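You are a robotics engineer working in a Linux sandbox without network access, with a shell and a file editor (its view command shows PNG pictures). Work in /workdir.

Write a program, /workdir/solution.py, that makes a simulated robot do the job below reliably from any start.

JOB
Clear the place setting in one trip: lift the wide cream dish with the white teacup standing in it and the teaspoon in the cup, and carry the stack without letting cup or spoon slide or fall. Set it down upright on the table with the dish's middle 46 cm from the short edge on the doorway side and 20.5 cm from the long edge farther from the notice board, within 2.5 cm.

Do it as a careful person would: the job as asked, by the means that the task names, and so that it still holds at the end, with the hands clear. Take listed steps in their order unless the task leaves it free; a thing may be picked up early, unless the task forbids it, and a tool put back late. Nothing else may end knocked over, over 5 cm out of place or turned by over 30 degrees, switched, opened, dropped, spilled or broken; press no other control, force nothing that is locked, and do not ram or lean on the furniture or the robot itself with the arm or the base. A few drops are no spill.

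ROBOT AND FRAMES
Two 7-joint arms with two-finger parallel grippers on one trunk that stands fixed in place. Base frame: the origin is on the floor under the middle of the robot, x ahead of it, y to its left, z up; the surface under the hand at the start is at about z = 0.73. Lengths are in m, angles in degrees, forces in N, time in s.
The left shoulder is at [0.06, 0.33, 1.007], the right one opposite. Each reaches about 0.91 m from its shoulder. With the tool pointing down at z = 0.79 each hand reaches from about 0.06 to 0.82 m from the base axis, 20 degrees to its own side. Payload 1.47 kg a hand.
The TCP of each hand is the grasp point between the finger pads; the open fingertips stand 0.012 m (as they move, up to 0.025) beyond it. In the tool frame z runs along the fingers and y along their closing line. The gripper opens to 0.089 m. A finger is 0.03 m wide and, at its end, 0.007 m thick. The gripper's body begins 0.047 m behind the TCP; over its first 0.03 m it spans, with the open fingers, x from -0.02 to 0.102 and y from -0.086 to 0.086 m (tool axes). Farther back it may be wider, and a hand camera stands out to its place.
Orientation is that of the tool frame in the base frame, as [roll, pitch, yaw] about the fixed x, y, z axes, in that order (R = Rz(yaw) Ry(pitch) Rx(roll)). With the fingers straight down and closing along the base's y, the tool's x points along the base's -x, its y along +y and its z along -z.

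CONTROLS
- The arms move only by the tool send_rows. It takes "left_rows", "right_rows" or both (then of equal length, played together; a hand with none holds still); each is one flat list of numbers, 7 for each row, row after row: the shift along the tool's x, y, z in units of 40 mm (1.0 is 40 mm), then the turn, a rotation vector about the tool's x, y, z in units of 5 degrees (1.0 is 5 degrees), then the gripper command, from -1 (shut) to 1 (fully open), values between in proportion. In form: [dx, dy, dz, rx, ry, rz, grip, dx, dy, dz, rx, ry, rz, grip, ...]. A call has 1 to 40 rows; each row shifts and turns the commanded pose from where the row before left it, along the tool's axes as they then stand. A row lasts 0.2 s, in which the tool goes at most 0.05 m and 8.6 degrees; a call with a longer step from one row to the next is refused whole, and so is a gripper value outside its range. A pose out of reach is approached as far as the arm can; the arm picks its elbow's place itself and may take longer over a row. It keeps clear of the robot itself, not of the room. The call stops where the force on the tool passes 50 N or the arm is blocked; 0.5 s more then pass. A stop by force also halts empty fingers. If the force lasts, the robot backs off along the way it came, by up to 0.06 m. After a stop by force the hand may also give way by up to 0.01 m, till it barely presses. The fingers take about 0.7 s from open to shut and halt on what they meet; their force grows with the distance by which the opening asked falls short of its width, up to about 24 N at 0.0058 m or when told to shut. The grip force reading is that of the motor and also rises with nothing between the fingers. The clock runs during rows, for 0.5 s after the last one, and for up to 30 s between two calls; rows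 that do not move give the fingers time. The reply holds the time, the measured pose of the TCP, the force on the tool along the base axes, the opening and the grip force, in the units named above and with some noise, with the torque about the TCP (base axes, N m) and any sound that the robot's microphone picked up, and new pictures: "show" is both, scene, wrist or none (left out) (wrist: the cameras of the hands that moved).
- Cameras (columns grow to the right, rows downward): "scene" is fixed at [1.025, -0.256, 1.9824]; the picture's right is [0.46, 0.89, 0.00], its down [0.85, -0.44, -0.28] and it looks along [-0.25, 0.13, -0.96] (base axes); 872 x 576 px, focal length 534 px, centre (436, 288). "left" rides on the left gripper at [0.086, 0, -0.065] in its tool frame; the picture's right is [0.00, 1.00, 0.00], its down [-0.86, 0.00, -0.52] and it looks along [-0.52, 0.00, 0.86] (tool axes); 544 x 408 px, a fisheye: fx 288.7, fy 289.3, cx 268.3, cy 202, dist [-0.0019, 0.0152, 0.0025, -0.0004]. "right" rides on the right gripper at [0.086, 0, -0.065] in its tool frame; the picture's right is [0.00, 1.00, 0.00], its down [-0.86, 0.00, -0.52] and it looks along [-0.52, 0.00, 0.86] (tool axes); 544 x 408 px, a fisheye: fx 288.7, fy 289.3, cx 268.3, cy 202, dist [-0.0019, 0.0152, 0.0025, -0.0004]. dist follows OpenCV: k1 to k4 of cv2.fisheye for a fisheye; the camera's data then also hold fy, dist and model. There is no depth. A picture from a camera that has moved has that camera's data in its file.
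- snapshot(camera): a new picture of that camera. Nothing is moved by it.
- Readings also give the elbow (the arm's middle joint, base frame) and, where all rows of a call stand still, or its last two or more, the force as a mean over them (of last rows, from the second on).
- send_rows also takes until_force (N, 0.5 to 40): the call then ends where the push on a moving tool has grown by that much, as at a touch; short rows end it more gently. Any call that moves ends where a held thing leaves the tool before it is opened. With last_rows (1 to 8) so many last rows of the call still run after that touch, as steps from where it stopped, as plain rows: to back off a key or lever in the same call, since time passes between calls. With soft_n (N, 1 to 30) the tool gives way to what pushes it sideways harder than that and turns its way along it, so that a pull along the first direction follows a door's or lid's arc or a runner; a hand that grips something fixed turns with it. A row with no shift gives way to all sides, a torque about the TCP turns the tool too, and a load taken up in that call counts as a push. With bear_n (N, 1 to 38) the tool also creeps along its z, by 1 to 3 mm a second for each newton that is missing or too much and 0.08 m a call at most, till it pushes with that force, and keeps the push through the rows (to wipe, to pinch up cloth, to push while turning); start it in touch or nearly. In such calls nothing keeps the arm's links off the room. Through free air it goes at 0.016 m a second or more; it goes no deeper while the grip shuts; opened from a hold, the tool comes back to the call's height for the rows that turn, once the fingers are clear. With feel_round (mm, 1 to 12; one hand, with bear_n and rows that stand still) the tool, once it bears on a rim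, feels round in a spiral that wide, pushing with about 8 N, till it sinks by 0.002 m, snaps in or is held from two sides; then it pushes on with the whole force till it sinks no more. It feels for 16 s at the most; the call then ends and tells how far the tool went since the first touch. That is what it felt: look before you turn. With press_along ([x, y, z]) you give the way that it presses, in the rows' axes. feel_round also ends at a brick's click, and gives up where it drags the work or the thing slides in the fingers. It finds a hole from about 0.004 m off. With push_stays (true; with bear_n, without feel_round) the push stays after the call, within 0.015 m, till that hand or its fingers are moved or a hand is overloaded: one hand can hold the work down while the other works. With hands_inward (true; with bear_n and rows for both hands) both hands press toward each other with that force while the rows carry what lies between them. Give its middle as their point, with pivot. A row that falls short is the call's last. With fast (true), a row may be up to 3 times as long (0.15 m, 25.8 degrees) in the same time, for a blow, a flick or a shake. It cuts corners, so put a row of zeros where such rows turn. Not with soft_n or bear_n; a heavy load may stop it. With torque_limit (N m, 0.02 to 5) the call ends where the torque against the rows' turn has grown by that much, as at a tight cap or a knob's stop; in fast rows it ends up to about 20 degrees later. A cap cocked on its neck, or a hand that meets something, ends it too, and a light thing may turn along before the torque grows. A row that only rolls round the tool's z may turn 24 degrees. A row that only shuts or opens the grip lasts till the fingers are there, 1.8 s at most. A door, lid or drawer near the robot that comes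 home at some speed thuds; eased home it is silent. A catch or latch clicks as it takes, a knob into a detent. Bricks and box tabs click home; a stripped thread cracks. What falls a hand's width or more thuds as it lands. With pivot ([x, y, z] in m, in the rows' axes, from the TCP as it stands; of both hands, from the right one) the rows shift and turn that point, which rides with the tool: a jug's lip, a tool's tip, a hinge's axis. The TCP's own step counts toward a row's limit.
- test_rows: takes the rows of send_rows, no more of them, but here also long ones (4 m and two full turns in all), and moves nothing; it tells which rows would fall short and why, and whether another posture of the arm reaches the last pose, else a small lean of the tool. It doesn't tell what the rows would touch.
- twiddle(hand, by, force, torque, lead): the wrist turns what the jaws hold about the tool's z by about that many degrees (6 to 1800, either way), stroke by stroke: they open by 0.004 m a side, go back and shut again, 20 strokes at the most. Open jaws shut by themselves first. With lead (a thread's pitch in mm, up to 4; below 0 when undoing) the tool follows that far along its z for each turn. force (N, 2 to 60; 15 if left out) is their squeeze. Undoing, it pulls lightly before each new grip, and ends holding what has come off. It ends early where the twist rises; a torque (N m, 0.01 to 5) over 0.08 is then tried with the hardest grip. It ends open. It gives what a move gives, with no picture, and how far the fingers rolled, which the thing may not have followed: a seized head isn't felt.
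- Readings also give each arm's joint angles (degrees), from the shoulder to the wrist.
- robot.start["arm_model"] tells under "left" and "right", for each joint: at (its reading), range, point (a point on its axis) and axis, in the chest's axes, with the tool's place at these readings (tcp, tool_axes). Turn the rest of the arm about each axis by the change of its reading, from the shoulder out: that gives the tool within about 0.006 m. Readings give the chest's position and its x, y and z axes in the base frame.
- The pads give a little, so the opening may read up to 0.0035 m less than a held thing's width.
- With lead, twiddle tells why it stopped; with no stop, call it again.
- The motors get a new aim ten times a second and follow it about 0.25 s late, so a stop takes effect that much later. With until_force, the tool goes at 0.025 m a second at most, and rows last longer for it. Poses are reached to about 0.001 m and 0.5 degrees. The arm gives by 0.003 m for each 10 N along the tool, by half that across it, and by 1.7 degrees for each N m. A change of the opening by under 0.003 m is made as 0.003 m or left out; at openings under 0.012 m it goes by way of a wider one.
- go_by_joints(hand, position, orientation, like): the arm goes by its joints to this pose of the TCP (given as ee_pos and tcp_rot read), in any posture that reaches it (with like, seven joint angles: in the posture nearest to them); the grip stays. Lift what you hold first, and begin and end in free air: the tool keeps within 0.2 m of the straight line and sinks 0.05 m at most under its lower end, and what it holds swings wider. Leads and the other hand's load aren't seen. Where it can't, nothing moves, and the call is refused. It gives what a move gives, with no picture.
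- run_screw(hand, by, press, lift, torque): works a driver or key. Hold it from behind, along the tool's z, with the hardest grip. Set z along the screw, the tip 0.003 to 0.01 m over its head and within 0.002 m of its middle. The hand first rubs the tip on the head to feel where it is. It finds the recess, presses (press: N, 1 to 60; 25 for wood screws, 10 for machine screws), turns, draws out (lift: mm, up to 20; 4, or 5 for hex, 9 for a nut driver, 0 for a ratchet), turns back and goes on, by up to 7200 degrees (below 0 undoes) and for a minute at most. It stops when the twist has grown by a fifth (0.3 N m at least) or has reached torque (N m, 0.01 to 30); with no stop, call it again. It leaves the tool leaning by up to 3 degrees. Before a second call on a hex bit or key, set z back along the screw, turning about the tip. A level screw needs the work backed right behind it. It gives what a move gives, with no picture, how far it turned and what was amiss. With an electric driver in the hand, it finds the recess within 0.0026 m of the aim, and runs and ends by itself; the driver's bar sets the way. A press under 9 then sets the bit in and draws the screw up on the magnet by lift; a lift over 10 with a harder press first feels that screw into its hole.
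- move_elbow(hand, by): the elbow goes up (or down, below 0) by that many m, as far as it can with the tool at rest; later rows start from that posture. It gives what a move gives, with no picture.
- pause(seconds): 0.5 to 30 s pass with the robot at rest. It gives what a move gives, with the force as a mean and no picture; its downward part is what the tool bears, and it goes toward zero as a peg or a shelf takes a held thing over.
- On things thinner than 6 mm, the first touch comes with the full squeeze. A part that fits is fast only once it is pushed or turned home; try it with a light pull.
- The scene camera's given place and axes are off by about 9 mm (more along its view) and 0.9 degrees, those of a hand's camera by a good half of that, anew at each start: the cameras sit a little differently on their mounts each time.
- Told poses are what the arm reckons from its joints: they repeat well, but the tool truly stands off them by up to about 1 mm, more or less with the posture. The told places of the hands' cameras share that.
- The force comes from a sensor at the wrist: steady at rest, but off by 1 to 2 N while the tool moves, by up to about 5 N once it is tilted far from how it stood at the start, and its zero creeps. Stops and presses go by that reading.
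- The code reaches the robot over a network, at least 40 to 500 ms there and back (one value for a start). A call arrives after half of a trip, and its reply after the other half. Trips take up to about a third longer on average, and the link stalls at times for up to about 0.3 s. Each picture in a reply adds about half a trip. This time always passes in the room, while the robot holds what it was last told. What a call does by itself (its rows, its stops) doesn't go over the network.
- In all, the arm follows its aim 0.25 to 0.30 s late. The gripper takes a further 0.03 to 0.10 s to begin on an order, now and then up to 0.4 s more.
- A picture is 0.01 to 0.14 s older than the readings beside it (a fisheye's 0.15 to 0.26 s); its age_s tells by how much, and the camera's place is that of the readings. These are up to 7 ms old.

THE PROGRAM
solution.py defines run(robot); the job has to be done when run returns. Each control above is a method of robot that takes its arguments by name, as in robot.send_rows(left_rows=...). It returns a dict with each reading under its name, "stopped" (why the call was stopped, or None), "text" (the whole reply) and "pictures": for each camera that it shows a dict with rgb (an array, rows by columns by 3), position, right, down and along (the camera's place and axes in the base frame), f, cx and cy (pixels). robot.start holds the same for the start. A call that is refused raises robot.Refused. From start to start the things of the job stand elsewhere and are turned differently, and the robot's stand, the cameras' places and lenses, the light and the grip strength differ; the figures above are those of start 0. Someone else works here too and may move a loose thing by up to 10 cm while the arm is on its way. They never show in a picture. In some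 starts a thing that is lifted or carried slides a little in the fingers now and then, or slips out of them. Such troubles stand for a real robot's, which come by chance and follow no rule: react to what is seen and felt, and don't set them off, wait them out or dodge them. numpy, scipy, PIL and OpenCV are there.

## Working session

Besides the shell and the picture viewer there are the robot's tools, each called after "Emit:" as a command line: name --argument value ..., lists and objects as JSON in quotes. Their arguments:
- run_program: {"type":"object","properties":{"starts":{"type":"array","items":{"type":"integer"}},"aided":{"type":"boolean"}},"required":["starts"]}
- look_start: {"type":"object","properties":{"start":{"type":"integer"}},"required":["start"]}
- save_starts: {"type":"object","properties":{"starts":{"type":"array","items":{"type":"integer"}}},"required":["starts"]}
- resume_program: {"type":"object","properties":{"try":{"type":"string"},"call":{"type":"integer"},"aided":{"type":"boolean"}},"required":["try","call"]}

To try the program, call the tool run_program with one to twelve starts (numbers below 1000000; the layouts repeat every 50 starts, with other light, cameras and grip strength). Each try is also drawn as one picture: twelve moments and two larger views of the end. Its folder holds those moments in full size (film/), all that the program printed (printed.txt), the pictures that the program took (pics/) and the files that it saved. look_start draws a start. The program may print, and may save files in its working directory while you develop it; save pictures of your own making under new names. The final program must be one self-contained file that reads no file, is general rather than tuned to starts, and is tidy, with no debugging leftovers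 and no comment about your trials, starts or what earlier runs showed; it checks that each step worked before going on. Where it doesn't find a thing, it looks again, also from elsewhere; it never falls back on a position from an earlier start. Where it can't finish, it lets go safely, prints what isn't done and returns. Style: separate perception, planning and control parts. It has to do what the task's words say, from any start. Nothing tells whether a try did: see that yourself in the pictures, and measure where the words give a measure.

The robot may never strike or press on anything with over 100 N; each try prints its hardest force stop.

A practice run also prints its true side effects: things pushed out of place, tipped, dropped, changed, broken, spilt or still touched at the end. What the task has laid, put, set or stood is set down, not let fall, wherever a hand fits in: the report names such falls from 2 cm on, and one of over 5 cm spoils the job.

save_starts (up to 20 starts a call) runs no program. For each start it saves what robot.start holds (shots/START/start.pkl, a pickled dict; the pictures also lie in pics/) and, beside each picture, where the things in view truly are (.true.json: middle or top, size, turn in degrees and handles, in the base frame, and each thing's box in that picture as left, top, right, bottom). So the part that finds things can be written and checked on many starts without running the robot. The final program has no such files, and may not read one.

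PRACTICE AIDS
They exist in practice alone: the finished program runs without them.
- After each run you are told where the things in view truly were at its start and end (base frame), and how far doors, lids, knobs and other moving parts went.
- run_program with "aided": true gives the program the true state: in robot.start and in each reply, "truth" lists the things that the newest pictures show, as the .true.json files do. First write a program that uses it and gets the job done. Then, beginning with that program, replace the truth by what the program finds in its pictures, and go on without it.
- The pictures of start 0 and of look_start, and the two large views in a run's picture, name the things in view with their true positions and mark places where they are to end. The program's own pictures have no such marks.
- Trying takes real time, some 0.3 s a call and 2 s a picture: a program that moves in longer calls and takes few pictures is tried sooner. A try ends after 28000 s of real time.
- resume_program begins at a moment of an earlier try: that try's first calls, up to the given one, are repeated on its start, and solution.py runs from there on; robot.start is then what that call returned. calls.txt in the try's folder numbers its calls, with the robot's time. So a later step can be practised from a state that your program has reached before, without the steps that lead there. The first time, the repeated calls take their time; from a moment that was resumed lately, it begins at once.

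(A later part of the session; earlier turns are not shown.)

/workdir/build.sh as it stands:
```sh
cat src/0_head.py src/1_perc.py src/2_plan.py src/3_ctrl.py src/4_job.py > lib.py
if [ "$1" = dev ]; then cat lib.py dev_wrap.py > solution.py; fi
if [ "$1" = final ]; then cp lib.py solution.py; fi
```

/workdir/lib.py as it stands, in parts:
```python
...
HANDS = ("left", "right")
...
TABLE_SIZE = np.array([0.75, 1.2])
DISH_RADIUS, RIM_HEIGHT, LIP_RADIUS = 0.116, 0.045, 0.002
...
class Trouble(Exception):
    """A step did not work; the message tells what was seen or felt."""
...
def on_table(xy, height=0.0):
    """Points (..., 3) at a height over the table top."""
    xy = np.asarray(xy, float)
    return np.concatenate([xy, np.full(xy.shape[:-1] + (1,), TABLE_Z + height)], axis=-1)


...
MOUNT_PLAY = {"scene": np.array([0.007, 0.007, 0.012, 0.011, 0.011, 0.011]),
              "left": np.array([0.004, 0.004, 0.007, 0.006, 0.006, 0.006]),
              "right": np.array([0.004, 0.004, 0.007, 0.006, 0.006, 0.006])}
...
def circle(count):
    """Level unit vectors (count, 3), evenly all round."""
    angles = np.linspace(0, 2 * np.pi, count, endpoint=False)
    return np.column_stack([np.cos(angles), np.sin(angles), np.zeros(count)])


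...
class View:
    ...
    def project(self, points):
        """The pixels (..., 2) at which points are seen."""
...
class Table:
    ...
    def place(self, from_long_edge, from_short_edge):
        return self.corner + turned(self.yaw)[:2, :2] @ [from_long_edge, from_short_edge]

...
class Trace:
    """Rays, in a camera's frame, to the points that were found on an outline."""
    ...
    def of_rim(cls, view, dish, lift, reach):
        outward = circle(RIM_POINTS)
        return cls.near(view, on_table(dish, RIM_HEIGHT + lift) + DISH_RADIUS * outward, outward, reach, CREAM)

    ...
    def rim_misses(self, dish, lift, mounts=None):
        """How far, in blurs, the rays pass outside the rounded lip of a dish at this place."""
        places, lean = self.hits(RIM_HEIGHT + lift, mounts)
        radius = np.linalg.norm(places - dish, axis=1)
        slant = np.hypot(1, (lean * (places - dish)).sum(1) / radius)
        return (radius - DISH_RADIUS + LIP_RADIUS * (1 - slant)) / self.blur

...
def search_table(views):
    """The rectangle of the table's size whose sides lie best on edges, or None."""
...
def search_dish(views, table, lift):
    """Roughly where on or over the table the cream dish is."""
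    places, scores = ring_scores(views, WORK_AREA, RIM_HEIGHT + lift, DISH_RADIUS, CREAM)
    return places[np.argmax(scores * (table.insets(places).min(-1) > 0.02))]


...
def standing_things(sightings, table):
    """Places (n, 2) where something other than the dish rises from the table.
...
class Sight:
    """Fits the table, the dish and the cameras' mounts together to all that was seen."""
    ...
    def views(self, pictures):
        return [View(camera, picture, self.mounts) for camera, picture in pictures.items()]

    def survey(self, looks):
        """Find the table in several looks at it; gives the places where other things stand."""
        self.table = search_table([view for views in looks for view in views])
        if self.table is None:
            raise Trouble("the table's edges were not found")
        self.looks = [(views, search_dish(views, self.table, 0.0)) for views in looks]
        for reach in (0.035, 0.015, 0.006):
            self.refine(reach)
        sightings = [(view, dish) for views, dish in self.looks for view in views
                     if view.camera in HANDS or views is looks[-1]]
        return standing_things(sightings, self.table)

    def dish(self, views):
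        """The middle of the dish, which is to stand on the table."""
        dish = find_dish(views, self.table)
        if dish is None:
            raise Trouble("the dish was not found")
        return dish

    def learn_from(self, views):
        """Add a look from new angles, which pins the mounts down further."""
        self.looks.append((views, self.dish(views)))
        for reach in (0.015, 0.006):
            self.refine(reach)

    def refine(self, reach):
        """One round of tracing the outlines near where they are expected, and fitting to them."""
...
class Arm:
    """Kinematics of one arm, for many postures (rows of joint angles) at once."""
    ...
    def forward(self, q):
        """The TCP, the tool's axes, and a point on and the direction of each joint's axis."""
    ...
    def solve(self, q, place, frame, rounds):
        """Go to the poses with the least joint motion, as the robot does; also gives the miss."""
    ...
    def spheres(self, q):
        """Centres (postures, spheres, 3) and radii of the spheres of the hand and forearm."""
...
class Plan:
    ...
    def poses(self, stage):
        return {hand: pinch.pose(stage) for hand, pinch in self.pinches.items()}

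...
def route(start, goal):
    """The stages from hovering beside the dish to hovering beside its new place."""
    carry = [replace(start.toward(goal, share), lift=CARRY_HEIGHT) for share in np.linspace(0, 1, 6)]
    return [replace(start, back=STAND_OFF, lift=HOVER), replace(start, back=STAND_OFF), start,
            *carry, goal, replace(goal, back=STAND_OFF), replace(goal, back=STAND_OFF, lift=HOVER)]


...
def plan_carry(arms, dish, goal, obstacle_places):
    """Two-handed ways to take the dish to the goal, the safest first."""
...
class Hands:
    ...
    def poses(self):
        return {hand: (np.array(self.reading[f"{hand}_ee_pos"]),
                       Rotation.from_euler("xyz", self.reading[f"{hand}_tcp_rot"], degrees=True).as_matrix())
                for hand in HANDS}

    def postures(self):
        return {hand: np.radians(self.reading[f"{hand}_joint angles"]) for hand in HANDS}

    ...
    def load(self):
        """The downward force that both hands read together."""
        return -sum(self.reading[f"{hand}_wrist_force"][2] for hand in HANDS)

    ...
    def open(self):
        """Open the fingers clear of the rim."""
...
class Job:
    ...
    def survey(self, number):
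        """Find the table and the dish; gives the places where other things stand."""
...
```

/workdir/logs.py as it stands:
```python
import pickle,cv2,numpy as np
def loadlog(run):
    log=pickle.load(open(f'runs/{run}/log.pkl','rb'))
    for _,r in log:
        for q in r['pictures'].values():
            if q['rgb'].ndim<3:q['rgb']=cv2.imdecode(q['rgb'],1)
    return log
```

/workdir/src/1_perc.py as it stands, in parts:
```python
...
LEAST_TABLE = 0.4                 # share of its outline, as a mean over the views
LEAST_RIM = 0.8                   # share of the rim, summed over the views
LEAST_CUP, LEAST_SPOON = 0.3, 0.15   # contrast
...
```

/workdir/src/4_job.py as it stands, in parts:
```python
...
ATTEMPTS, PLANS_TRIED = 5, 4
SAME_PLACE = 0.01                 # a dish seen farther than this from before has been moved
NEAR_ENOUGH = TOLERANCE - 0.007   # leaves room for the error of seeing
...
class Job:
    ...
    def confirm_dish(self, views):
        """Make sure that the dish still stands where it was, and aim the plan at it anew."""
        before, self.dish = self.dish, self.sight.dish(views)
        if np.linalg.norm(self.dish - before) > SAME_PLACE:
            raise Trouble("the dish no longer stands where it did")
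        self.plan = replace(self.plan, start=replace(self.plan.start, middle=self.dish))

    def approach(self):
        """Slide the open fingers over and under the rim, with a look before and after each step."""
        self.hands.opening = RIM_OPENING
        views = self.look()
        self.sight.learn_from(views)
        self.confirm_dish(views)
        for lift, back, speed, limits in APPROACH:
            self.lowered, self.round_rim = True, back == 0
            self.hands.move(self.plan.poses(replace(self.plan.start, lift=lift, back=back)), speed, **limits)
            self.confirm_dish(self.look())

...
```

View /workdir/dbg0.png

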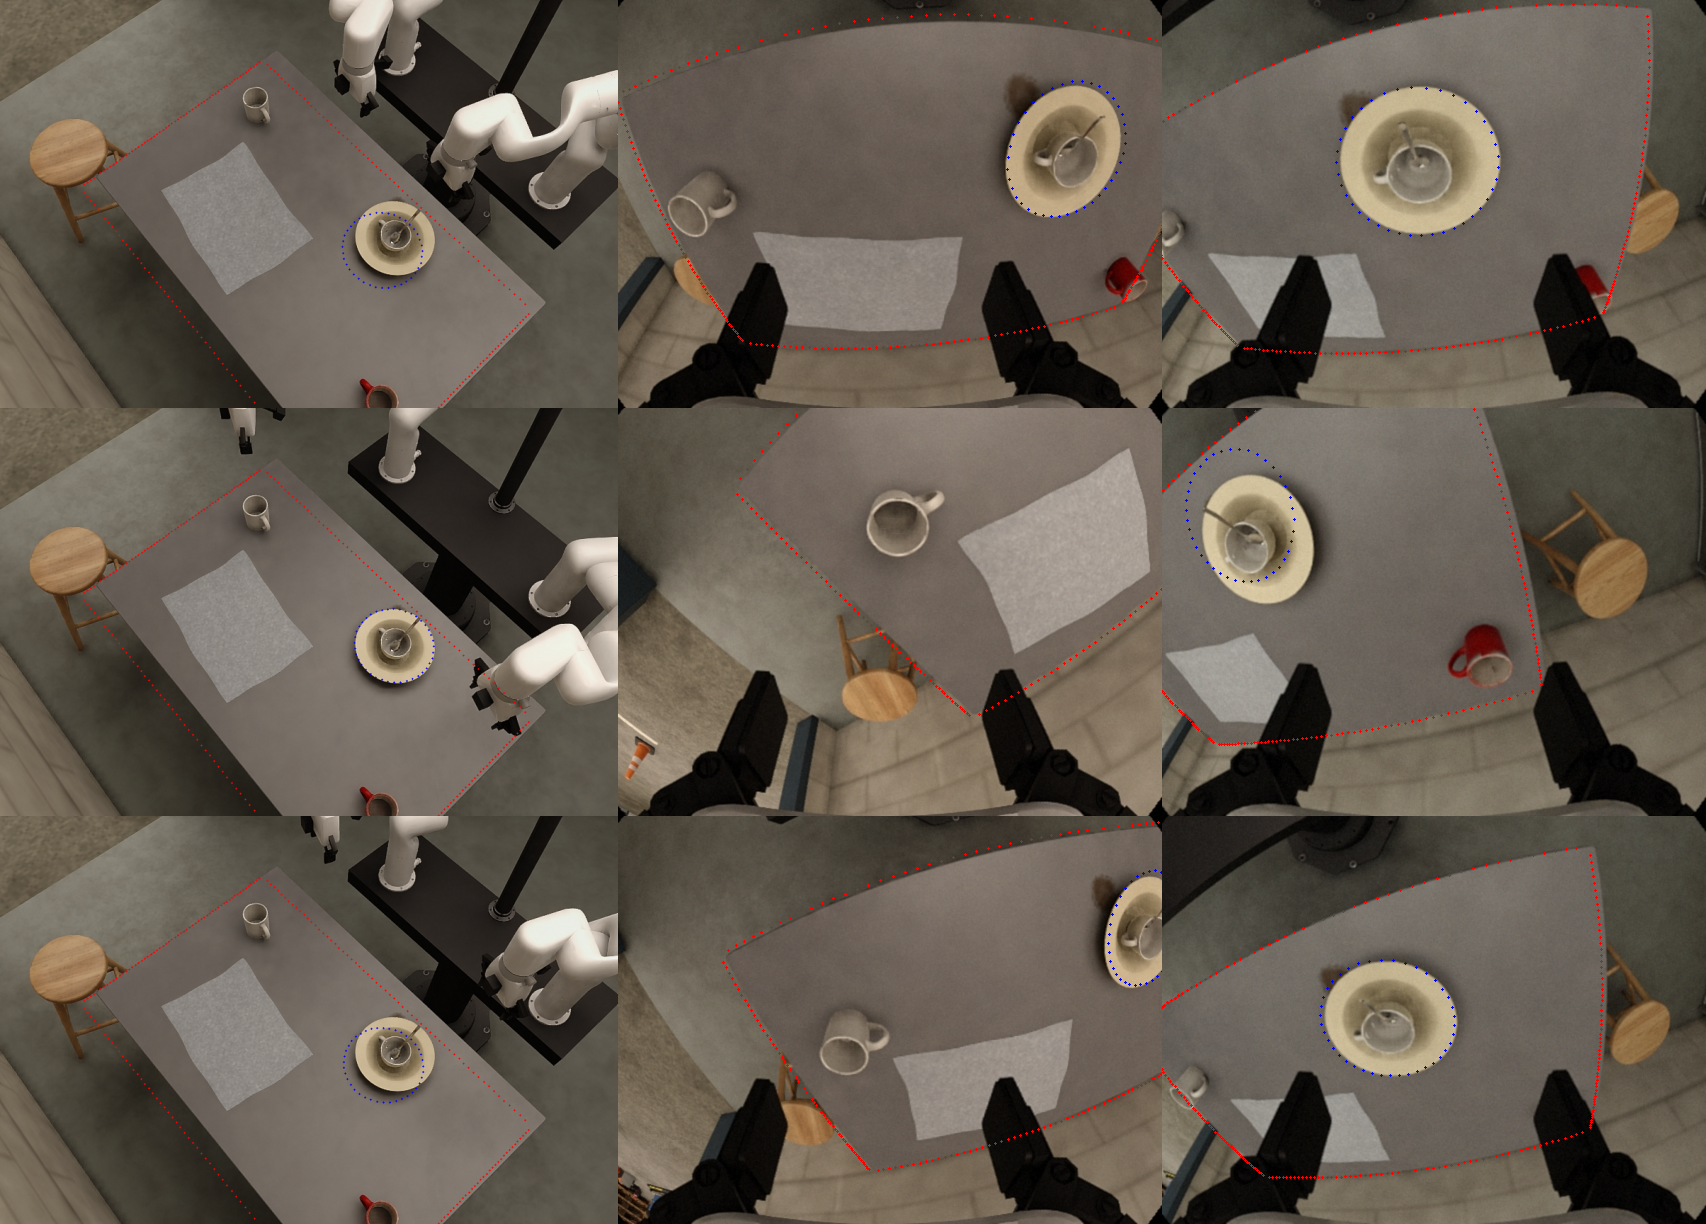

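```bash
cd /workdir && python3 - <<'E'
p='src/1_perc.py'; s=open(p).read()
old=s[s.index('    def survey(self, looks):'):s.index('    def dish(self, views):')]
new='''    def survey(self, looks):
        """Find the table in several looks at it; gives the places where other things stand."""
        self.mounts.update({camera: np.zeros(6) for camera in MOUNT_PLAY})
        from_hands = [view for views in looks for view in views if view.camera in HANDS]
        from_scene = [view for views in looks for view in views if view.camera not in HANDS]
        self.table = search_table(from_hands)
        if self.table is None:
            raise Trouble("the table's edges were not found")
        self.line_up(from_scene, search_dish(from_hands, self.table, 0.0))
        self.looks = [(views, search_dish(views, self.table, 0.0)) for views in looks]
        for reach in (0.035, 0.015, 0.006):
            self.refine(reach)
        sightings = [(view, dish) for views, dish in self.looks for view in views
                     if view.camera in HANDS or views is looks[-1]]
        return standing_things(sightings, self.table)

    def line_up(self, views, dish):
        """Turn a distant camera on its mount, so that it sees the dish where nearer ones do."""
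        seen = search_dish(views, self.table, 0.0)
        if np.linalg.norm(seen - dish) < DISH_RADIUS:
            rays = views[0].rays(on_table([dish, seen], RIM_HEIGHT))
            self.mounts[views[0].camera][3:] += np.cross(*(rays / np.linalg.norm(rays, axis=1, keepdims=True)))

'''
s=s.replace(old,new)
open(p,'w').write(s)
E
sh build.sh
cat > p13.py <<'E'
# full perception replay on logs, optionally with extra mount errors
import glob,sys,re,time,numpy as np,cv2
import lib
from lib import *
from logs import loadlog
np.set_printoptions(precision=1,suppress=True,linewidth=220)
cv2.setNumThreads(1)
LAY={}
import json
for p in glob.glob('shots/*/pics/*scene.true.json')+glob.glob('shots/*/*scene.true.json'):
    n=int(p.split('/')[1])%50; T=json.load(open(p)); T=T['things'] if isinstance(T,dict) else T
    g=lambda name:[t for t in T if t['name']==name][0]
    tt=g('canteen table top'); LAY[n]=(np.array(g('pasta bowl')['centre'][:2]),np.array((tt.get('top') or tt['centre'])[:2]))
def spoil(log,k,rng):
    for cam,(a,b) in {'scene':(0.009,0.9),'left':(0.005,0.5),'right':(0.005,0.5)}.items():
        sh=rng.normal(size=3)*a*k*[1,1,1.5]; R=cv2.Rodrigues(rng.normal(size=3)*np.radians(b)*k)[0]
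        for t,r in log:
            q=r['pictures'].get(cam)
            if q is None: continue
            ax=np.array([q['right'],q['down'],q['along']]); q['position']=q['position']+sh@ax
            q['right'],q['down'],q['along']=R@ax
def one(d,k=0,seed=0):
    log=loadlog(d); n=int(d.split('start')[1])%50; dish,tc=LAY[n]; goal=tc+(-0.17,-0.14)
    if k: spoil(log,k,np.random.default_rng([seed,int(d.split('start')[1])]))
    S=Sight(); looks=[S.views(r['pictures']) for t,r in log[1:4]]
    try:
        obs=S.survey(looks); d0=S.dish(looks[-1])
    except Trouble as e: return d+' TROUBLE '+str(e)
    mug=np.linalg.norm(obs-(tc+(-0.155,-0.42)),axis=1)<0.085; red=np.linalg.norm(obs-(dish+(0.35,0.28)),axis=1)<0.1
    out='%-14s obs %3d+%3d d0 %4.1f g0 %4.1f'%(d,mug.sum(),(~mug&~red).sum(),1e3*np.linalg.norm(d0-dish),1e3*np.linalg.norm(S.table.place(.205,.46)-goal))
    for i,(t,r) in enumerate(log[4:8]):
        if not t.startswith('approach'): break
        vs=S.views(r['pictures'])
        try:
            if i==0: S.learn_from(vs); out+=' g1 %4.1f'%(1e3*np.linalg.norm(S.table.place(.205,.46)-goal))
            e=S.dish(vs); out+=' | %4.1f %s'%(1e3*np.linalg.norm(e-dish),'/'.join('%2d'%np.sum(np.abs(Trace.of_rim(v,e,0,0.008).rim_misses(e,0))<2.5) for v in vs))
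        except Trouble as e: out+=' | TROUBLE'
    if not k: out+=' sc %s %s L %s %s'%(1e3*S.mounts['scene'][:3],np.degrees(S.mounts['scene'][3:]),1e3*S.mounts['left'][:3],np.degrees(S.mounts['left'][3:]))
    return out
if __name__=='__main__':
    from multiprocessing import Pool
    k=float(sys.argv[1]); seeds=int(sys.argv[2])
    runs=sorted(d[5:] for a in sys.argv[3:] for d in glob.glob('runs/%s*'%a))
    with Pool(2) as P:
        for o in P.starmap(one,[(d,k,s) for d in runs for s in range(seeds)],chunksize=1): print(o,flush=True)
E
ls shots/3 shots/3/* | head -20; OMP_NUM_THREADS=1 OPENBLAS_NUM_THREADS=1 python3 p13.py 0 1 018 019 020 021 022 024
```

```text
shots/3/start.pkl

shots/3:
pics
start.pkl

shots/3/pics:
000_left.json
000_left.png
000_left.true.json
000_right.json
000_right.png
000_right.true.json
000_scene.json
000_scene.png
000_scene.true.json
018_start0     obs 519+  0 d0  2.8 g0  4.0 g1  3.2 |  0.1 72/72/72 |  0.1 72/69/69 |  0.7 72/50/35 |  0.7 69/17/26 sc [  7.6   3.2 -21.6] [ 0.5 -0.7  0.4] L [  5.1   5.7 -11.6] [ 0.1 -0.3 -0.1]
018_start4     obs 558+  0 d0  1.4 g0  1.2 g1  0.1 |  1.5 72/72/72 |  1.6 72/69/69 |  0.7 72/51/33 |  0.6 71/35/18 sc [ 0.2 -1.3  8. ] [-0.7 -0.5 -0.8] L [-1.5  0.5 -8.7] [0.2 0.5 0.6]
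019_start11    obs 568+  0 d0  4.7 g0  5.3 g1  2.8 |  0.7 68/72/65 |  0.7 70/68/47 |  1.1 72/46/22 |  0.9 68/16/ 9 sc [  2.7   7.7 -18.5] [-0.3  0.3 -0.7] L [ 0.7 -2.4  8. ] [ 0.3  0.  -0.1]
019_start12    obs 557+  0 d0  1.9 g0  2.2 g1  1.9 |  0.7 72/72/72 |  0.6 72/69/62 |  0.7 72/46/35 |  0.8 72/23/11 sc [-1.4  1.6  6.3] [-0.2 -0.5 -0.4] L [2.7 1.7 0.7] [0.5 0.4 0.1]
019_start13    obs 594+  0 d0  1.8 g0  0.7 g1  1.3 |  1.4 72/72/63 |  1.6 72/69/56 |  0.8 72/49/25 |  1.1 72/20/16 sc [3.8 0.2 4.6] [-0.3 -0.1 -0.7] L [ 2.7 -1.3 -1.5] [-0.1  0.1 -0.1]
019_start17    obs 579+  0 d0  1.6 g0  1.0 g1  1.6 |  0.6 72/72/65 |  0.4 72/69/66 |  0.5 72/37/38 |  0.5 72/17/30 sc [-0.3 -6.   7. ] [-0.  -0.4 -0.1] L [ 5.2  0.4 -3.1] [ 0.  -0.1 -0.4]
019_start4     obs 552+  0 d0  1.5 g0  1.6 g1  0.4 |  1.4 72/72/72 |  1.6 72/69/69 |  0.7 72/53/37 |  0.7 70/35/19 sc [ 0.  -1.1  8. ] [-0.7 -0.5 -0.8] L [-1.3  0.3 -8.7] [0.2 0.5 0.6]
019_start6     obs 656+  0 d0  2.0 g0  3.1 g1  1.8 |  0.7 68/72/64 |  1.3 68/69/66 |  1.2 72/53/42 |  1.6 68/37/24 sc [-3.9  4.1  8.6] [-0.2 -0.3  0.1] L [  1.8   4.7 -11.5] [0.1 0.  0.1]
020_start1     obs 499+  0 d0  1.6 g0  2.3 g1  2.6 |  1.3 72/72/66 |  1.7 72/69/59 |  1.7 72/28/25 sc [  6.    3.1 -14.3] [-0.7 -0.2  0.5] L [1.8 2.5 0.2] [-0.1  0.3 -0. ]
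020_start14    obs 496+  0 d0  1.6 g0  1.3 g1  0.7 |  1.5 69/72/65 |  1.3 72/69/62 |  1.5 72/51/41 |  1.7 71/23/35 sc [ 8.2 -5.5 14.4] [ 0.1 -0.2  0.1] L [4.3 1.8 6. ] [ 0.3 -0.2 -0.3]
020_start15    obs 599+  0 d0  1.1 g0  2.1 g1  3.3 |  1.4 72/72/63 |  1.3 72/69/54 |  1.8 72/52/17 |  2.2 70/41/ 4 sc [-4.9 -4.   7.1] [-0.1 -0.1 -0.8] L [ 3.1 -2.8  8.7] [-0.1 -0.5  0. ]
020_start3     obs 581+  0 d0  2.0 g0  2.4 g1  2.0 |  0.4 72/72/64 |  0.6 72/69/66 |  1.0 72/48/32 |  0.8 71/37/32 sc [-2.9 -3.5 -1.9] [-0.7 -0.1  0.7] L [-0.9  2.3  5.5] [-0.2 -0.4 -0.3]
020_start7     obs 513+  0 d0  2.5 g0  1.9 g1  1.9 |  1.8 72/72/72 |  1.6 72/69/69 |  1.9 72/54/25 |  1.5 72/10/17 sc [ 3.7 -0.3  4. ] [ 0.1 -0.4  0.4] L [-0.3  2.2 -7.3] [-0.1 -0.3  0.1]
020_start8     obs 526+  0 d0  2.7 g0  4.1 g1  4.1 |  0.8 72/72/72 sc [ 5.1 -4.3  0.3] [ 0.2 -0.6  0.5] L [  2.5   1.7 -19. ] [0.6 0.3 0.1]
021_start53    obs 602+  0 d0  4.3 g0  2.8 g1  2.0 |  1.9 72/54/64 |  1.2 72/54/52 |  2.6 72/14/50 |  3.0 70/ 4/33 sc [5.1 0.7 2. ] [-0.5 -0.2 -0.4] L [ 1.4 -1.  -7.3] [ 0.9 -0.2 -0.2]
021_start56    obs 582+  0 d0  1.8 g0  2.2 g1  1.0 |  0.7 72/53/42 |  0.6 72/55/47 |  0.6 72/43/29 |  0.7 70/11/ 7 sc [-4.8  1.4  1.8] [-0.9  0.5  0.7] L [-0.9  1.3  8.7] [-0.3  0.5  0.1]
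021_start64    obs 409+  0 d0  1.1 g0  1.9 g1  1.7 |  1.0 72/64/64 |  1.0 72/61/54 |  1.0 72/42/48 |  1.2 70/34/32 sc [-3.8 -1.1  8.5] [ 0.6  0.1 -0.3] L [ 4.6  2.1 -3.7] [ 0.1 -0.2 -0.1]
021_start67    obs 521+  0 d0  3.3 g0  4.1 g1  4.1 |  1.3 72/64/64 |  1.4 72/66/54 |  1.7 72/44/46 |  1.6 70/40/25 sc [-4.   2.2 -4.5] [-1.6  0.6  0.2] L [ 3.4  3.6 -4.6] [ 0.1 -0.1 -0.2]
022_start10    obs 372+  0 d0  3.6 g0  2.6 g1  0.6 |  2.2 66/72/72 |  2.1 70/70/64 |  0.7 72/51/15 |  1.3 68/14/ 0 sc [ 1.9 12.5 12.8] [-0.3  0.3 -0.5] L [-2.  5. 10.] [-0.3 -0.1  0.1]
022_start18    obs 602+  0 d0  0.7 g0  0.8 g1  0.2 |  0.5 72/72/72 |  0.9 72/69/60 |  1.1 72/38/23 |  1.1 72/18/ 4 sc [ 2.2  7.3 10.8] [0.7 0.1 0.8] L [0.7 2.6 3.1] [0.9 0.5 0.4]
022_start2     obs 548+  0 d0  3.4 g0  4.0 g1  3.0 |  1.4 72/72/72 |  1.5 72/69/69 |  1.0 72/23/41 |  0.9 72/14/24 sc [  1.    2.1 -14.9] [-0.7  0.1 -0.2] L [8.9 3.8 3. ] [-0.3  0.   0.1]
024_start100   obs 526+  0 d0  2.3 g0  2.4 g1  3.2 |  0.5 72/72/72 |  0.8 72/69/67 |  1.7 72/52/28 |  1.5 71/16/11 sc [-1.4 -1.2 -4. ] [-0.9  0.1 -0. ] L [-3.8  1.2 -9.9] [-0.4 -0.3  0.3]
024_start101   obs 535+  0 d0  2.0 g0  1.9 g1  0.9 |  0.9 69/72/66 |  1.1 69/68/59 |  1.0 68/36/39 |  1.1 70/13/17 sc [-7.3 -2.3 -3.9] [-0.5  0.9 -0.6] L [ 2.6 -1.6  0.2] [ 0.4  0.  -0.2]
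024_start102   obs 523+  0 d0  1.1 g0  2.6 g1  3.3 |  0.2 72/72/72 |  0.5 72/69/70 |  0.9 72/53/27 |  2.2 68/39/ 8 sc [ 4.4 -5.   2.2] [ 0.1 -1.2 -0.6] L [ 3.5 -4.3 11.6] [-0.  -0.1 -0.4]
024_start103   obs 579+  0 d0  0.7 g0  0.8 g1  0.6 |  0.9 72/72/54 |  0.7 72/69/56 |  1.2 72/35/42 |  1.3 72/15/16 sc [-0.8  1.9 -3.3] [ 0.1 -0.2  0. ] L [ 2.9 -2.4 -0.2] [-0.7 -0.2 -0. ]
024_start105   obs 447+  0 d0  1.5 g0  2.0 g1  1.8 |  1.5 70/72/72 |  1.4 69/69/68 |  1.0 72/52/39 |  0.9 68/42/21 sc [ 7.8  2.8 -3.1] [-0.1 -0.7  0.2] L [ 0.   3.8 -4.7] [-0.4  0.2 -0.1]
024_start107   obs 542+  0 d0  2.3 g0  2.0 g1  2.3 |  1.1 67/72/72 |  1.2 72/68/69 |  2.1 72/52/30 |  1.0 68/20/19 sc [ 6.6 -4.5 -5.5] [-0.5 -0.4  0.3] L [ 4.4  4.  -2.9] [-0.4  0.1 -0.2]
024_start109   obs 579+  0 d0  1.7 g0  2.4 g1  2.5 |  1.3 70/72/72 |  1.1 69/69/65 |  0.9 72/44/29 sc [-5.1 10.2 -3.7] [1.1 1.  0.4] L [ 0.3  1.9 -1.7] [ 0.3 -0.2 -0.1]
024_start110   obs 542+  0 d0  3.7 g0  3.3 g1  2.0 |  0.6 72/72/72 |  0.9 72/69/68 |  1.1 72/29/22 |  1.1 70/14/12 sc [  0.8  -2.3 -19.9] [-0.1 -0.1 -0.1] L [-0.8  2.1 -3.1] [-0.4 -0.2  0.3]
024_start115   obs 540+  0 d0  1.6 g0  1.0 g1  1.7 |  2.1 72/72/63 |  2.3 72/70/53 |  1.1 72/56/12 |  1.2 72/43/14 sc [-3.7  6.   1.9] [ 0.9 -1.2  0.4] L [ 3.9 -2.7 -1.5] [-0.2 -0.5  0.1]
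024_start116   obs 574+  0 d0  1.3 g0  0.8 g1  1.7 |  0.6 72/72/72 |  0.8 72/69/64 |  1.0 72/50/17 |  0.4 72/16/10 sc [-5.4 -6.  -4.5] [ 0.4 -0.3  0.6] L [-1.5  1.4 -9.3] [ 0.2 -0.5 -0. ]
024_start118   obs 495+  0 d0  3.3 g0  2.5 g1  1.4 |  0.2 72/72/70 |  0.6 72/67/62 |  0.5 72/53/27 |  0.3 72/31/22 sc [ 2.2 -5.2  1.7] [-0.9 -0.7 -0. ] L [  5.   -4.3 -11.3] [-0.  -0.3  0.2]
024_start119   obs 571+  0 d0  1.5 g0  2.9 g1  2.2 |  0.6 72/72/72 |  0.6 72/69/69 |  0.4 72/31/35 |  0.2 71/ 9/18 sc [-0.4 -1.3  2.2] [ 0.2 -0.2  0.6] L [ 6.2 -1.5 -2.6] [0.1 0.1 0.1]
```

Emit:
save_starts --starts '[150,151,152,153,154,155,156,157,158,159,160,161,162,163,164,165,166,167,168,169]'

```text
shots/150: start.pkl, pics/000_scene.true.json, pics/000_right.true.json, pics/000_left.true.json
shots/151: start.pkl, pics/000_scene.true.json, pics/000_right.true.json, pics/000_left.true.json
shots/152: start.pkl, pics/000_scene.true.json, pics/000_right.true.json, pics/000_left.true.json
shots/153: start.pkl, pics/000_scene.true.json, pics/000_right.true.json, pics/000_left.true.json
shots/154: start.pkl, pics/000_scene.true.json, pics/000_right.true.json, pics/000_left.true.json
shots/155: start.pkl, pics/000_scene.true.json, pics/000_right.true.json, pics/000_left.true.json
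shots/156: start.pkl, pics/000_scene.true.json, pics/000_right.true.json, pics/000_left.true.json
shots/157: start.pkl, pics/000_scene.true.json, pics/000_right.true.json, pics/000_left.true.json
shots/158: start.pkl, pics/000_scene.true.json, pics/000_right.true.json, pics/000_left.true.json
shots/159: start.pkl, pics/000_scene.true.json, pics/000_right.true.json, pics/000_left.true.json
shots/160: start.pkl, pics/000_scene.true.json, pics/000_right.true.json, pics/000_left.true.json
shots/161: start.pkl, pics/000_scene.true.json, pics/000_right.true.json, pics/000_left.true.json
shots/162: start.pkl, pics/000_scene.true.json, pics/000_right.true.json, pics/000_left.true.json
shots/163: start.pkl, pics/000_scene.true.json, pics/000_right.true.json, pics/000_left.true.json
shots/164: start.pkl, pics/000_scene.true.json, pics/000_right.true.json, pics/000_left.true.json
shots/165: start.pkl, pics/000_scene.true.json, pics/000_right.true.json, pics/000_left.true.json
shots/166: start.pkl, pics/000_scene.true.json, pics/000_right.true.json, pics/000_left.true.json
shots/167: start.pkl, pics/000_scene.true.json, pics/000_right.true.json, pics/000_left.true.json
shots/168: start.pkl, pics/000_scene.true.json, pics/000_right.true.json, pics/000_left.true.json
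shots/169: start.pkl, pics/000_scene.true.json, pics/000_right.true.json, pics/000_left.true.json
```

Emit:
save_starts --starts '[200,201,202,203,204,205,206,207,208,209,210,211,212,213,214,215,216,217,218,219]'

```text
shots/200: start.pkl, pics/000_scene.true.json, pics/000_right.true.json, pics/000_left.true.json
shots/201: start.pkl, pics/000_scene.true.json, pics/000_right.true.json, pics/000_left.true.json
shots/202: start.pkl, pics/000_scene.true.json, pics/000_right.true.json, pics/000_left.true.json
shots/203: start.pkl, pics/000_scene.true.json, pics/000_right.true.json, pics/000_left.true.json
shots/204: start.pkl, pics/000_scene.true.json, pics/000_right.true.json, pics/000_left.true.json
shots/205: start.pkl, pics/000_scene.true.json, pics/000_right.true.json, pics/000_left.true.json
shots/206: start.pkl, pics/000_scene.true.json, pics/000_right.true.json, pics/000_left.true.json
shots/207: start.pkl, pics/000_scene.true.json, pics/000_right.true.json, pics/000_left.true.json
shots/208: start.pkl, pics/000_scene.true.json, pics/000_right.true.json, pics/000_left.true.json
shots/209: start.pkl, pics/000_scene.true.json, pics/000_right.true.json, pics/000_left.true.json
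shots/210: start.pkl, pics/000_scene.true.json, pics/000_right.true.json, pics/000_left.true.json
shots/211: start.pkl, pics/000_scene.true.json, pics/000_right.true.json, pics/000_left.true.json
shots/212: start.pkl, pics/000_scene.true.json, pics/000_right.true.json, pics/000_left.true.json
shots/213: start.pkl, pics/000_scene.true.json, pics/000_right.true.json, pics/000_left.true.json
shots/214: start.pkl, pics/000_scene.true.json, pics/000_right.true.json, pics/000_left.true.json
shots/215: start.pkl, pics/000_scene.true.json, pics/000_right.true.json, pics/000_left.true.json
shots/216: start.pkl, pics/000_scene.true.json, pics/000_right.true.json, pics/000_left.true.json
shots/217: start.pkl, pics/000_scene.true.json, pics/000_right.true.json, pics/000_left.true.json
shots/218: start.pkl, pics/000_scene.true.json, pics/000_right.true.json, pics/000_left.true.json
shots/219: start.pkl, pics/000_scene.true.json, pics/000_right.true.json, pics/000_left.true.json
```

```bash
cd /workdir && OMP_NUM_THREADS=1 OPENBLAS_NUM_THREADS=1 timeout 560 python3 p13.py 1.0 2 018 019 021 022 024 > st1.txt; wc -l st1.txt; python3 - <<'E'
import re
for l in open('/workdir/st1.txt'):
    errs=[float(x) for x in re.findall(r'(?:d0|g0|g1|\|) +([\d.]+)',l)]
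    ghost=re.search(r'obs +(\d+)\+ *(\d+)',l)
    if 'TROUBLE' in l or max(errs)>6 or int(ghost[2]) or int(ghost[1])<250: print(l,end='')
E
```

```text
54 st1.txt
019_start11    obs 554+  0 d0  4.9 g0  7.0 g1  3.8 |  0.8 68/72/65 |  0.6 71/68/46 |  1.0 72/49/18 |  0.8 68/19/ 6
019_start17    obs 549+  0 d0  8.3 g0  6.0 g1  1.4 |  0.6 72/72/65 |  0.7 72/69/66 |  0.7 72/36/47 |  0.7 72/19/37
021_start67    obs 511+  0 d0  8.5 g0  6.5 g1  4.1 |  1.0 72/64/64 |  0.8 72/66/54 |  1.3 72/46/47 |  1.2 70/44/25
021_start67    obs 519+  0 d0  6.9 g0  6.9 g1  4.2 |  1.2 72/64/64 |  1.2 72/66/54 |  1.6 72/44/48 |  1.4 70/40/27
024_start102   obs 453+  0 d0  7.0 g0  5.6 g1  3.7 |  0.2 72/72/72 |  0.5 72/69/70 |  0.6 72/53/35 |  1.7 68/40/11
024_start110   obs 563+  0 d0  8.3 g0  6.7 g1  2.1 |  0.8 72/72/72 |  1.3 72/69/59 |  1.7 72/27/18 |  1.9 71/13/11
```

```bash
cd /workdir && cat > p14.py <<'E'
import glob,pickle,numpy as np
from p13 import *
def one(p):
    n=int(p.split('/')[1]); s=pickle.load(open(p,'rb')); dish,tc=LAY[n%50]; goal=tc+(-0.17,-0.14)
    S=Sight(); v=S.views({'scene':s['pictures']['scene']})[0]
    T=Table(tc-(0.375,0.6),0,TABLE_SIZE)
    seen=search_dish([v],T,0)
    arms={h:Arm(s,h) for h in HANDS}
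    obs=tc+(-0.155,-0.42)+0.05*circle(30)[:,:2]
    P=plan_carry(arms,dish,goal,obs)[0]; R=route(P.start,P.goal)
    q={h:P.postures[h][None] for h in HANDS}; vis=[]
    for k,st in enumerate(R):
        C=[];Rr=[]
        for h in HANDS:
            pl,fr=P.poses(st)[h]; q[h],_=arms[h].solve(q[h],pl[None],fr[None],8)
            c,r=arms[h].spheres(q[h]); pts=arms[h].forward(q[h])[2][0]
            up=np.linspace(pts[3],pts[1],5)
            C+= [c[0],up]; Rr+=[r,np.full(5,0.07)]
        C=np.vstack(C);Rr=np.concatenate(Rr)
        rim=on_table(st.middle,RIM_HEIGHT+(st.lift if st.back==0 else 0))+DISH_RADIUS*circle(72)
        d=v.position-rim; d/=np.linalg.norm(d,axis=1)[:,None]
        w=C[None]-rim[:,None]; t=np.maximum(0,(w*d[:,None]).sum(-1))
        free=(np.linalg.norm(w-t[...,None]*d[:,None],axis=-1)>Rr).all(1)
        px=v.project(rim); inside=(px>2).all(1)&(px<[870,574]).all(1)
        if k in (0,1,2,8,11): vis.append(int((free&inside).sum()))
    return '%3d cam %s f %.0f off %2.0f mm vis %s'%(n,v.position.round(2).tolist(),v.focal[0],1e3*np.linalg.norm(seen-dish),vis)
if __name__=='__main__':
    from multiprocessing import Pool
    with Pool(2) as P: print('\n'.join(P.map(one,sorted(glob.glob('shots/*/start.pkl'),key=lambda p:int(p.split('/')[1])))))
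E
OMP_NUM_THREADS=1 OPENBLAS_NUM_THREADS=1 python3 p14.py
```

```text
  0 cam [1.02, -0.26, 1.98] f 534 off 29 mm vis [62, 72, 61, 60, 67]
  1 cam [0.9, 0.17, 2.08] f 677 off 19 mm vis [72, 72, 61, 60, 66]
  2 cam [0.81, 0.05, 2.07] f 670 off 12 mm vis [72, 72, 61, 61, 67]
  3 cam [0.95, 0.26, 2.03] f 702 off 18 mm vis [72, 72, 60, 60, 64]
  4 cam [1.07, 0.1, 2.01] f 687 off 14 mm vis [72, 72, 62, 60, 66]
  5 cam [0.96, -0.07, 2.05] f 598 off 21 mm vis [67, 72, 61, 61, 72]
  6 cam [0.76, -0.32, 2.05] f 459 off  0 mm vis [64, 72, 60, 61, 72]
  7 cam [1.04, 0.14, 2.0] f 674 off 14 mm vis [72, 72, 60, 60, 72]
  8 cam [0.89, -0.37, 2.01] f 433 off 19 mm vis [72, 72, 59, 61, 72]
  9 cam [0.97, -0.14, 2.04] f 573 off 20 mm vis [72, 72, 61, 60, 72]
 10 cam [0.46, -0.41, 2.01] f 762 off  6 mm vis [61, 72, 62, 62, 70]
 11 cam [0.44, -0.26, 2.07] f 729 off 12 mm vis [66, 72, 62, 62, 72]
 12 cam [0.72, 0.08, 2.08] f 731 off 12 mm vis [72, 72, 62, 62, 69]
 13 cam [1.09, 0.06, 2.04] f 701 off  8 mm vis [72, 72, 58, 59, 68]
 14 cam [0.47, 0.1, 2.08] f 732 off 14 mm vis [70, 72, 61, 62, 72]
 15 cam [0.46, -0.05, 2.1] f 684 off 11 mm vis [72, 72, 62, 62, 72]
 16 cam [0.78, 0.0, 2.08] f 725 off 31 mm vis [72, 72, 62, 61, 71]
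 17 cam [0.82, 0.45, 2.02] f 694 off 11 mm vis [72, 72, 60, 61, 61]
 18 cam [0.79, 0.09, 2.08] f 730 off 20 mm vis [72, 72, 62, 62, 66]
 19 cam [0.97, -0.04, 2.04] f 706 off 15 mm vis [72, 72, 61, 60, 72]
150 cam [0.65, 0.13, 2.08] f 572 off 15 mm vis [72, 72, 62, 61, 72]
151 cam [1.01, -0.01, 2.06] f 586 off  9 mm vis [72, 72, 61, 59, 72]
152 cam [0.57, -0.12, 2.08] f 693 off 10 mm vis [72, 72, 62, 62, 72]
153 cam [0.97, 0.26, 2.03] f 693 off 32 mm vis [72, 72, 60, 60, 63]
154 cam [0.38, 0.24, 2.02] f 454 off  8 mm vis [72, 72, 62, 61, 72]
155 cam [0.48, 0.29, 2.06] f 415 off 15 mm vis [72, 72, 62, 61, 67]
156 cam [1.15, 0.04, 2.06] f 655 off  0 mm vis [72, 72, 61, 60, 69]
157 cam [0.56, 0.06, 2.08] f 505 off  7 mm vis [72, 72, 62, 62, 72]
158 cam [1.01, 0.14, 2.03] f 670 off 19 mm vis [72, 72, 60, 60, 64]
159 cam [0.73, -0.15, 2.08] f 482 off 14 mm vis [72, 72, 61, 62, 72]
160 cam [1.05, 0.19, 1.99] f 672 off 34 mm vis [72, 72, 60, 60, 60]
161 cam [1.04, 0.03, 2.02] f 719 off 19 mm vis [72, 72, 61, 60, 68]
162 cam [1.12, 0.11, 1.99] f 684 off 34 mm vis [72, 72, 59, 60, 66]
163 cam [0.59, 0.47, 2.02] f 576 off  5 mm vis [66, 72, 60, 61, 61]
164 cam [0.94, 0.45, 2.0] f 760 off 19 mm vis [72, 72, 60, 60, 59]
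165 cam [0.87, -0.41, 2.03] f 454 off  5 mm vis [72, 72, 58, 62, 72]
166 cam [0.87, 0.19, 2.04] f 676 off  8 mm vis [72, 72, 61, 61, 65]
167 cam [1.06, -0.07, 2.03] f 585 off 19 mm vis [72, 72, 59, 59, 72]
168 cam [0.82, -0.06, 2.08] f 717 off  4 mm vis [72, 72, 61, 61, 72]
169 cam [0.83, -0.16, 2.06] f 499 off  5 mm vis [72, 72, 60, 61, 72]
200 cam [1.04, -0.2, 1.99] f 569 off 25 mm vis [64, 72, 60, 60, 71]
201 cam [0.93, 0.35, 2.04] f 729 off 38 mm vis [72, 72, 59, 60, 64]
202 cam [0.8, -0.04, 2.07] f 718 off 10 mm vis [72, 72, 62, 61, 69]
203 cam [0.96, -0.38, 2.0] f 428 off 16 mm vis [69, 72, 58, 60, 72]
204 cam [0.83, -0.07, 2.08] f 417 off  6 mm vis [72, 72, 62, 61, 72]
205 cam [0.47, 0.32, 2.05] f 418 off 20 mm vis [72, 72, 62, 61, 67]
206 cam [0.96, -0.36, 2.02] f 472 off  5 mm vis [66, 72, 59, 61, 72]
207 cam [0.49, 0.22, 2.06] f 442 off  4 mm vis [72, 72, 62, 61, 69]
208 cam [0.93, 0.37, 1.99] f 718 off 16 mm vis [69, 72, 61, 61, 60]
209 cam [0.93, -0.08, 2.06] f 687 off 20 mm vis [72, 72, 61, 61, 72]
210 cam [0.85, -0.28, 2.03] f 517 off  8 mm vis [72, 72, 60, 61, 72]
211 cam [0.51, -0.12, 2.1] f 579 off  8 mm vis [71, 72, 62, 62, 72]
212 cam [0.78, 0.08, 2.08] f 687 off 32 mm vis [72, 72, 62, 62, 67]
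213 cam [1.09, -0.01, 2.04] f 650 off 30 mm vis [72, 72, 60, 59, 72]
214 cam [0.56, 0.08, 2.09] f 712 off  4 mm vis [69, 72, 62, 62, 72]
215 cam [0.77, -0.2, 2.09] f 450 off 35 mm vis [72, 72, 60, 62, 72]
216 cam [0.68, 0.13, 2.08] f 656 off 23 mm vis [72, 72, 62, 62, 67]
217 cam [1.12, 0.08, 2.02] f 717 off 19 mm vis [72, 72, 60, 59, 69]
218 cam [0.97, 0.31, 1.99] f 703 off 14 mm vis [70, 72, 60, 61, 57]
219 cam [1.02, 0.03, 2.02] f 720 off  9 mm vis [72, 72, 61, 60, 67]
```

```bash
cd /workdir && python3 - <<'E'
p='src/4_job.py'; s=open(p).read()
s=s.replace('''        """Make sure that the dish still stands where it was, and aim the plan at it anew."""''','''        """Make sure that the dish still stands where it was."""''')
s=s.replace('''            raise Trouble("the dish no longer stands where it did")
        self.plan = replace(self.plan, start=replace(self.plan.start, middle=self.dish))
''','''            raise Trouble("the dish is no longer seen where it stood")
''')
s=s.replace('''            self.lowered, self.round_rim = True, back == 0
''','''            self.plan = replace(self.plan, start=replace(self.plan.start, middle=self.dish))
            self.lowered, self.round_rim = True, back == 0
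''')
s=s.replace('SAME_PLACE = 0.01                 #','SAME_PLACE = 0.015                #')
open(p,'w').write(s)
p='src/1_perc.py'; s=open(p).read()
s=s.replace('LEAST_RIM = 0.8 ','LEAST_RIM = 0.6 ')
open(p,'w').write(s)
E
sh build.sh dev; cat > ev.py <<'E'
# summary of perception margins for runs
import subprocess,sys,re
E
```

```text
(no output)
```

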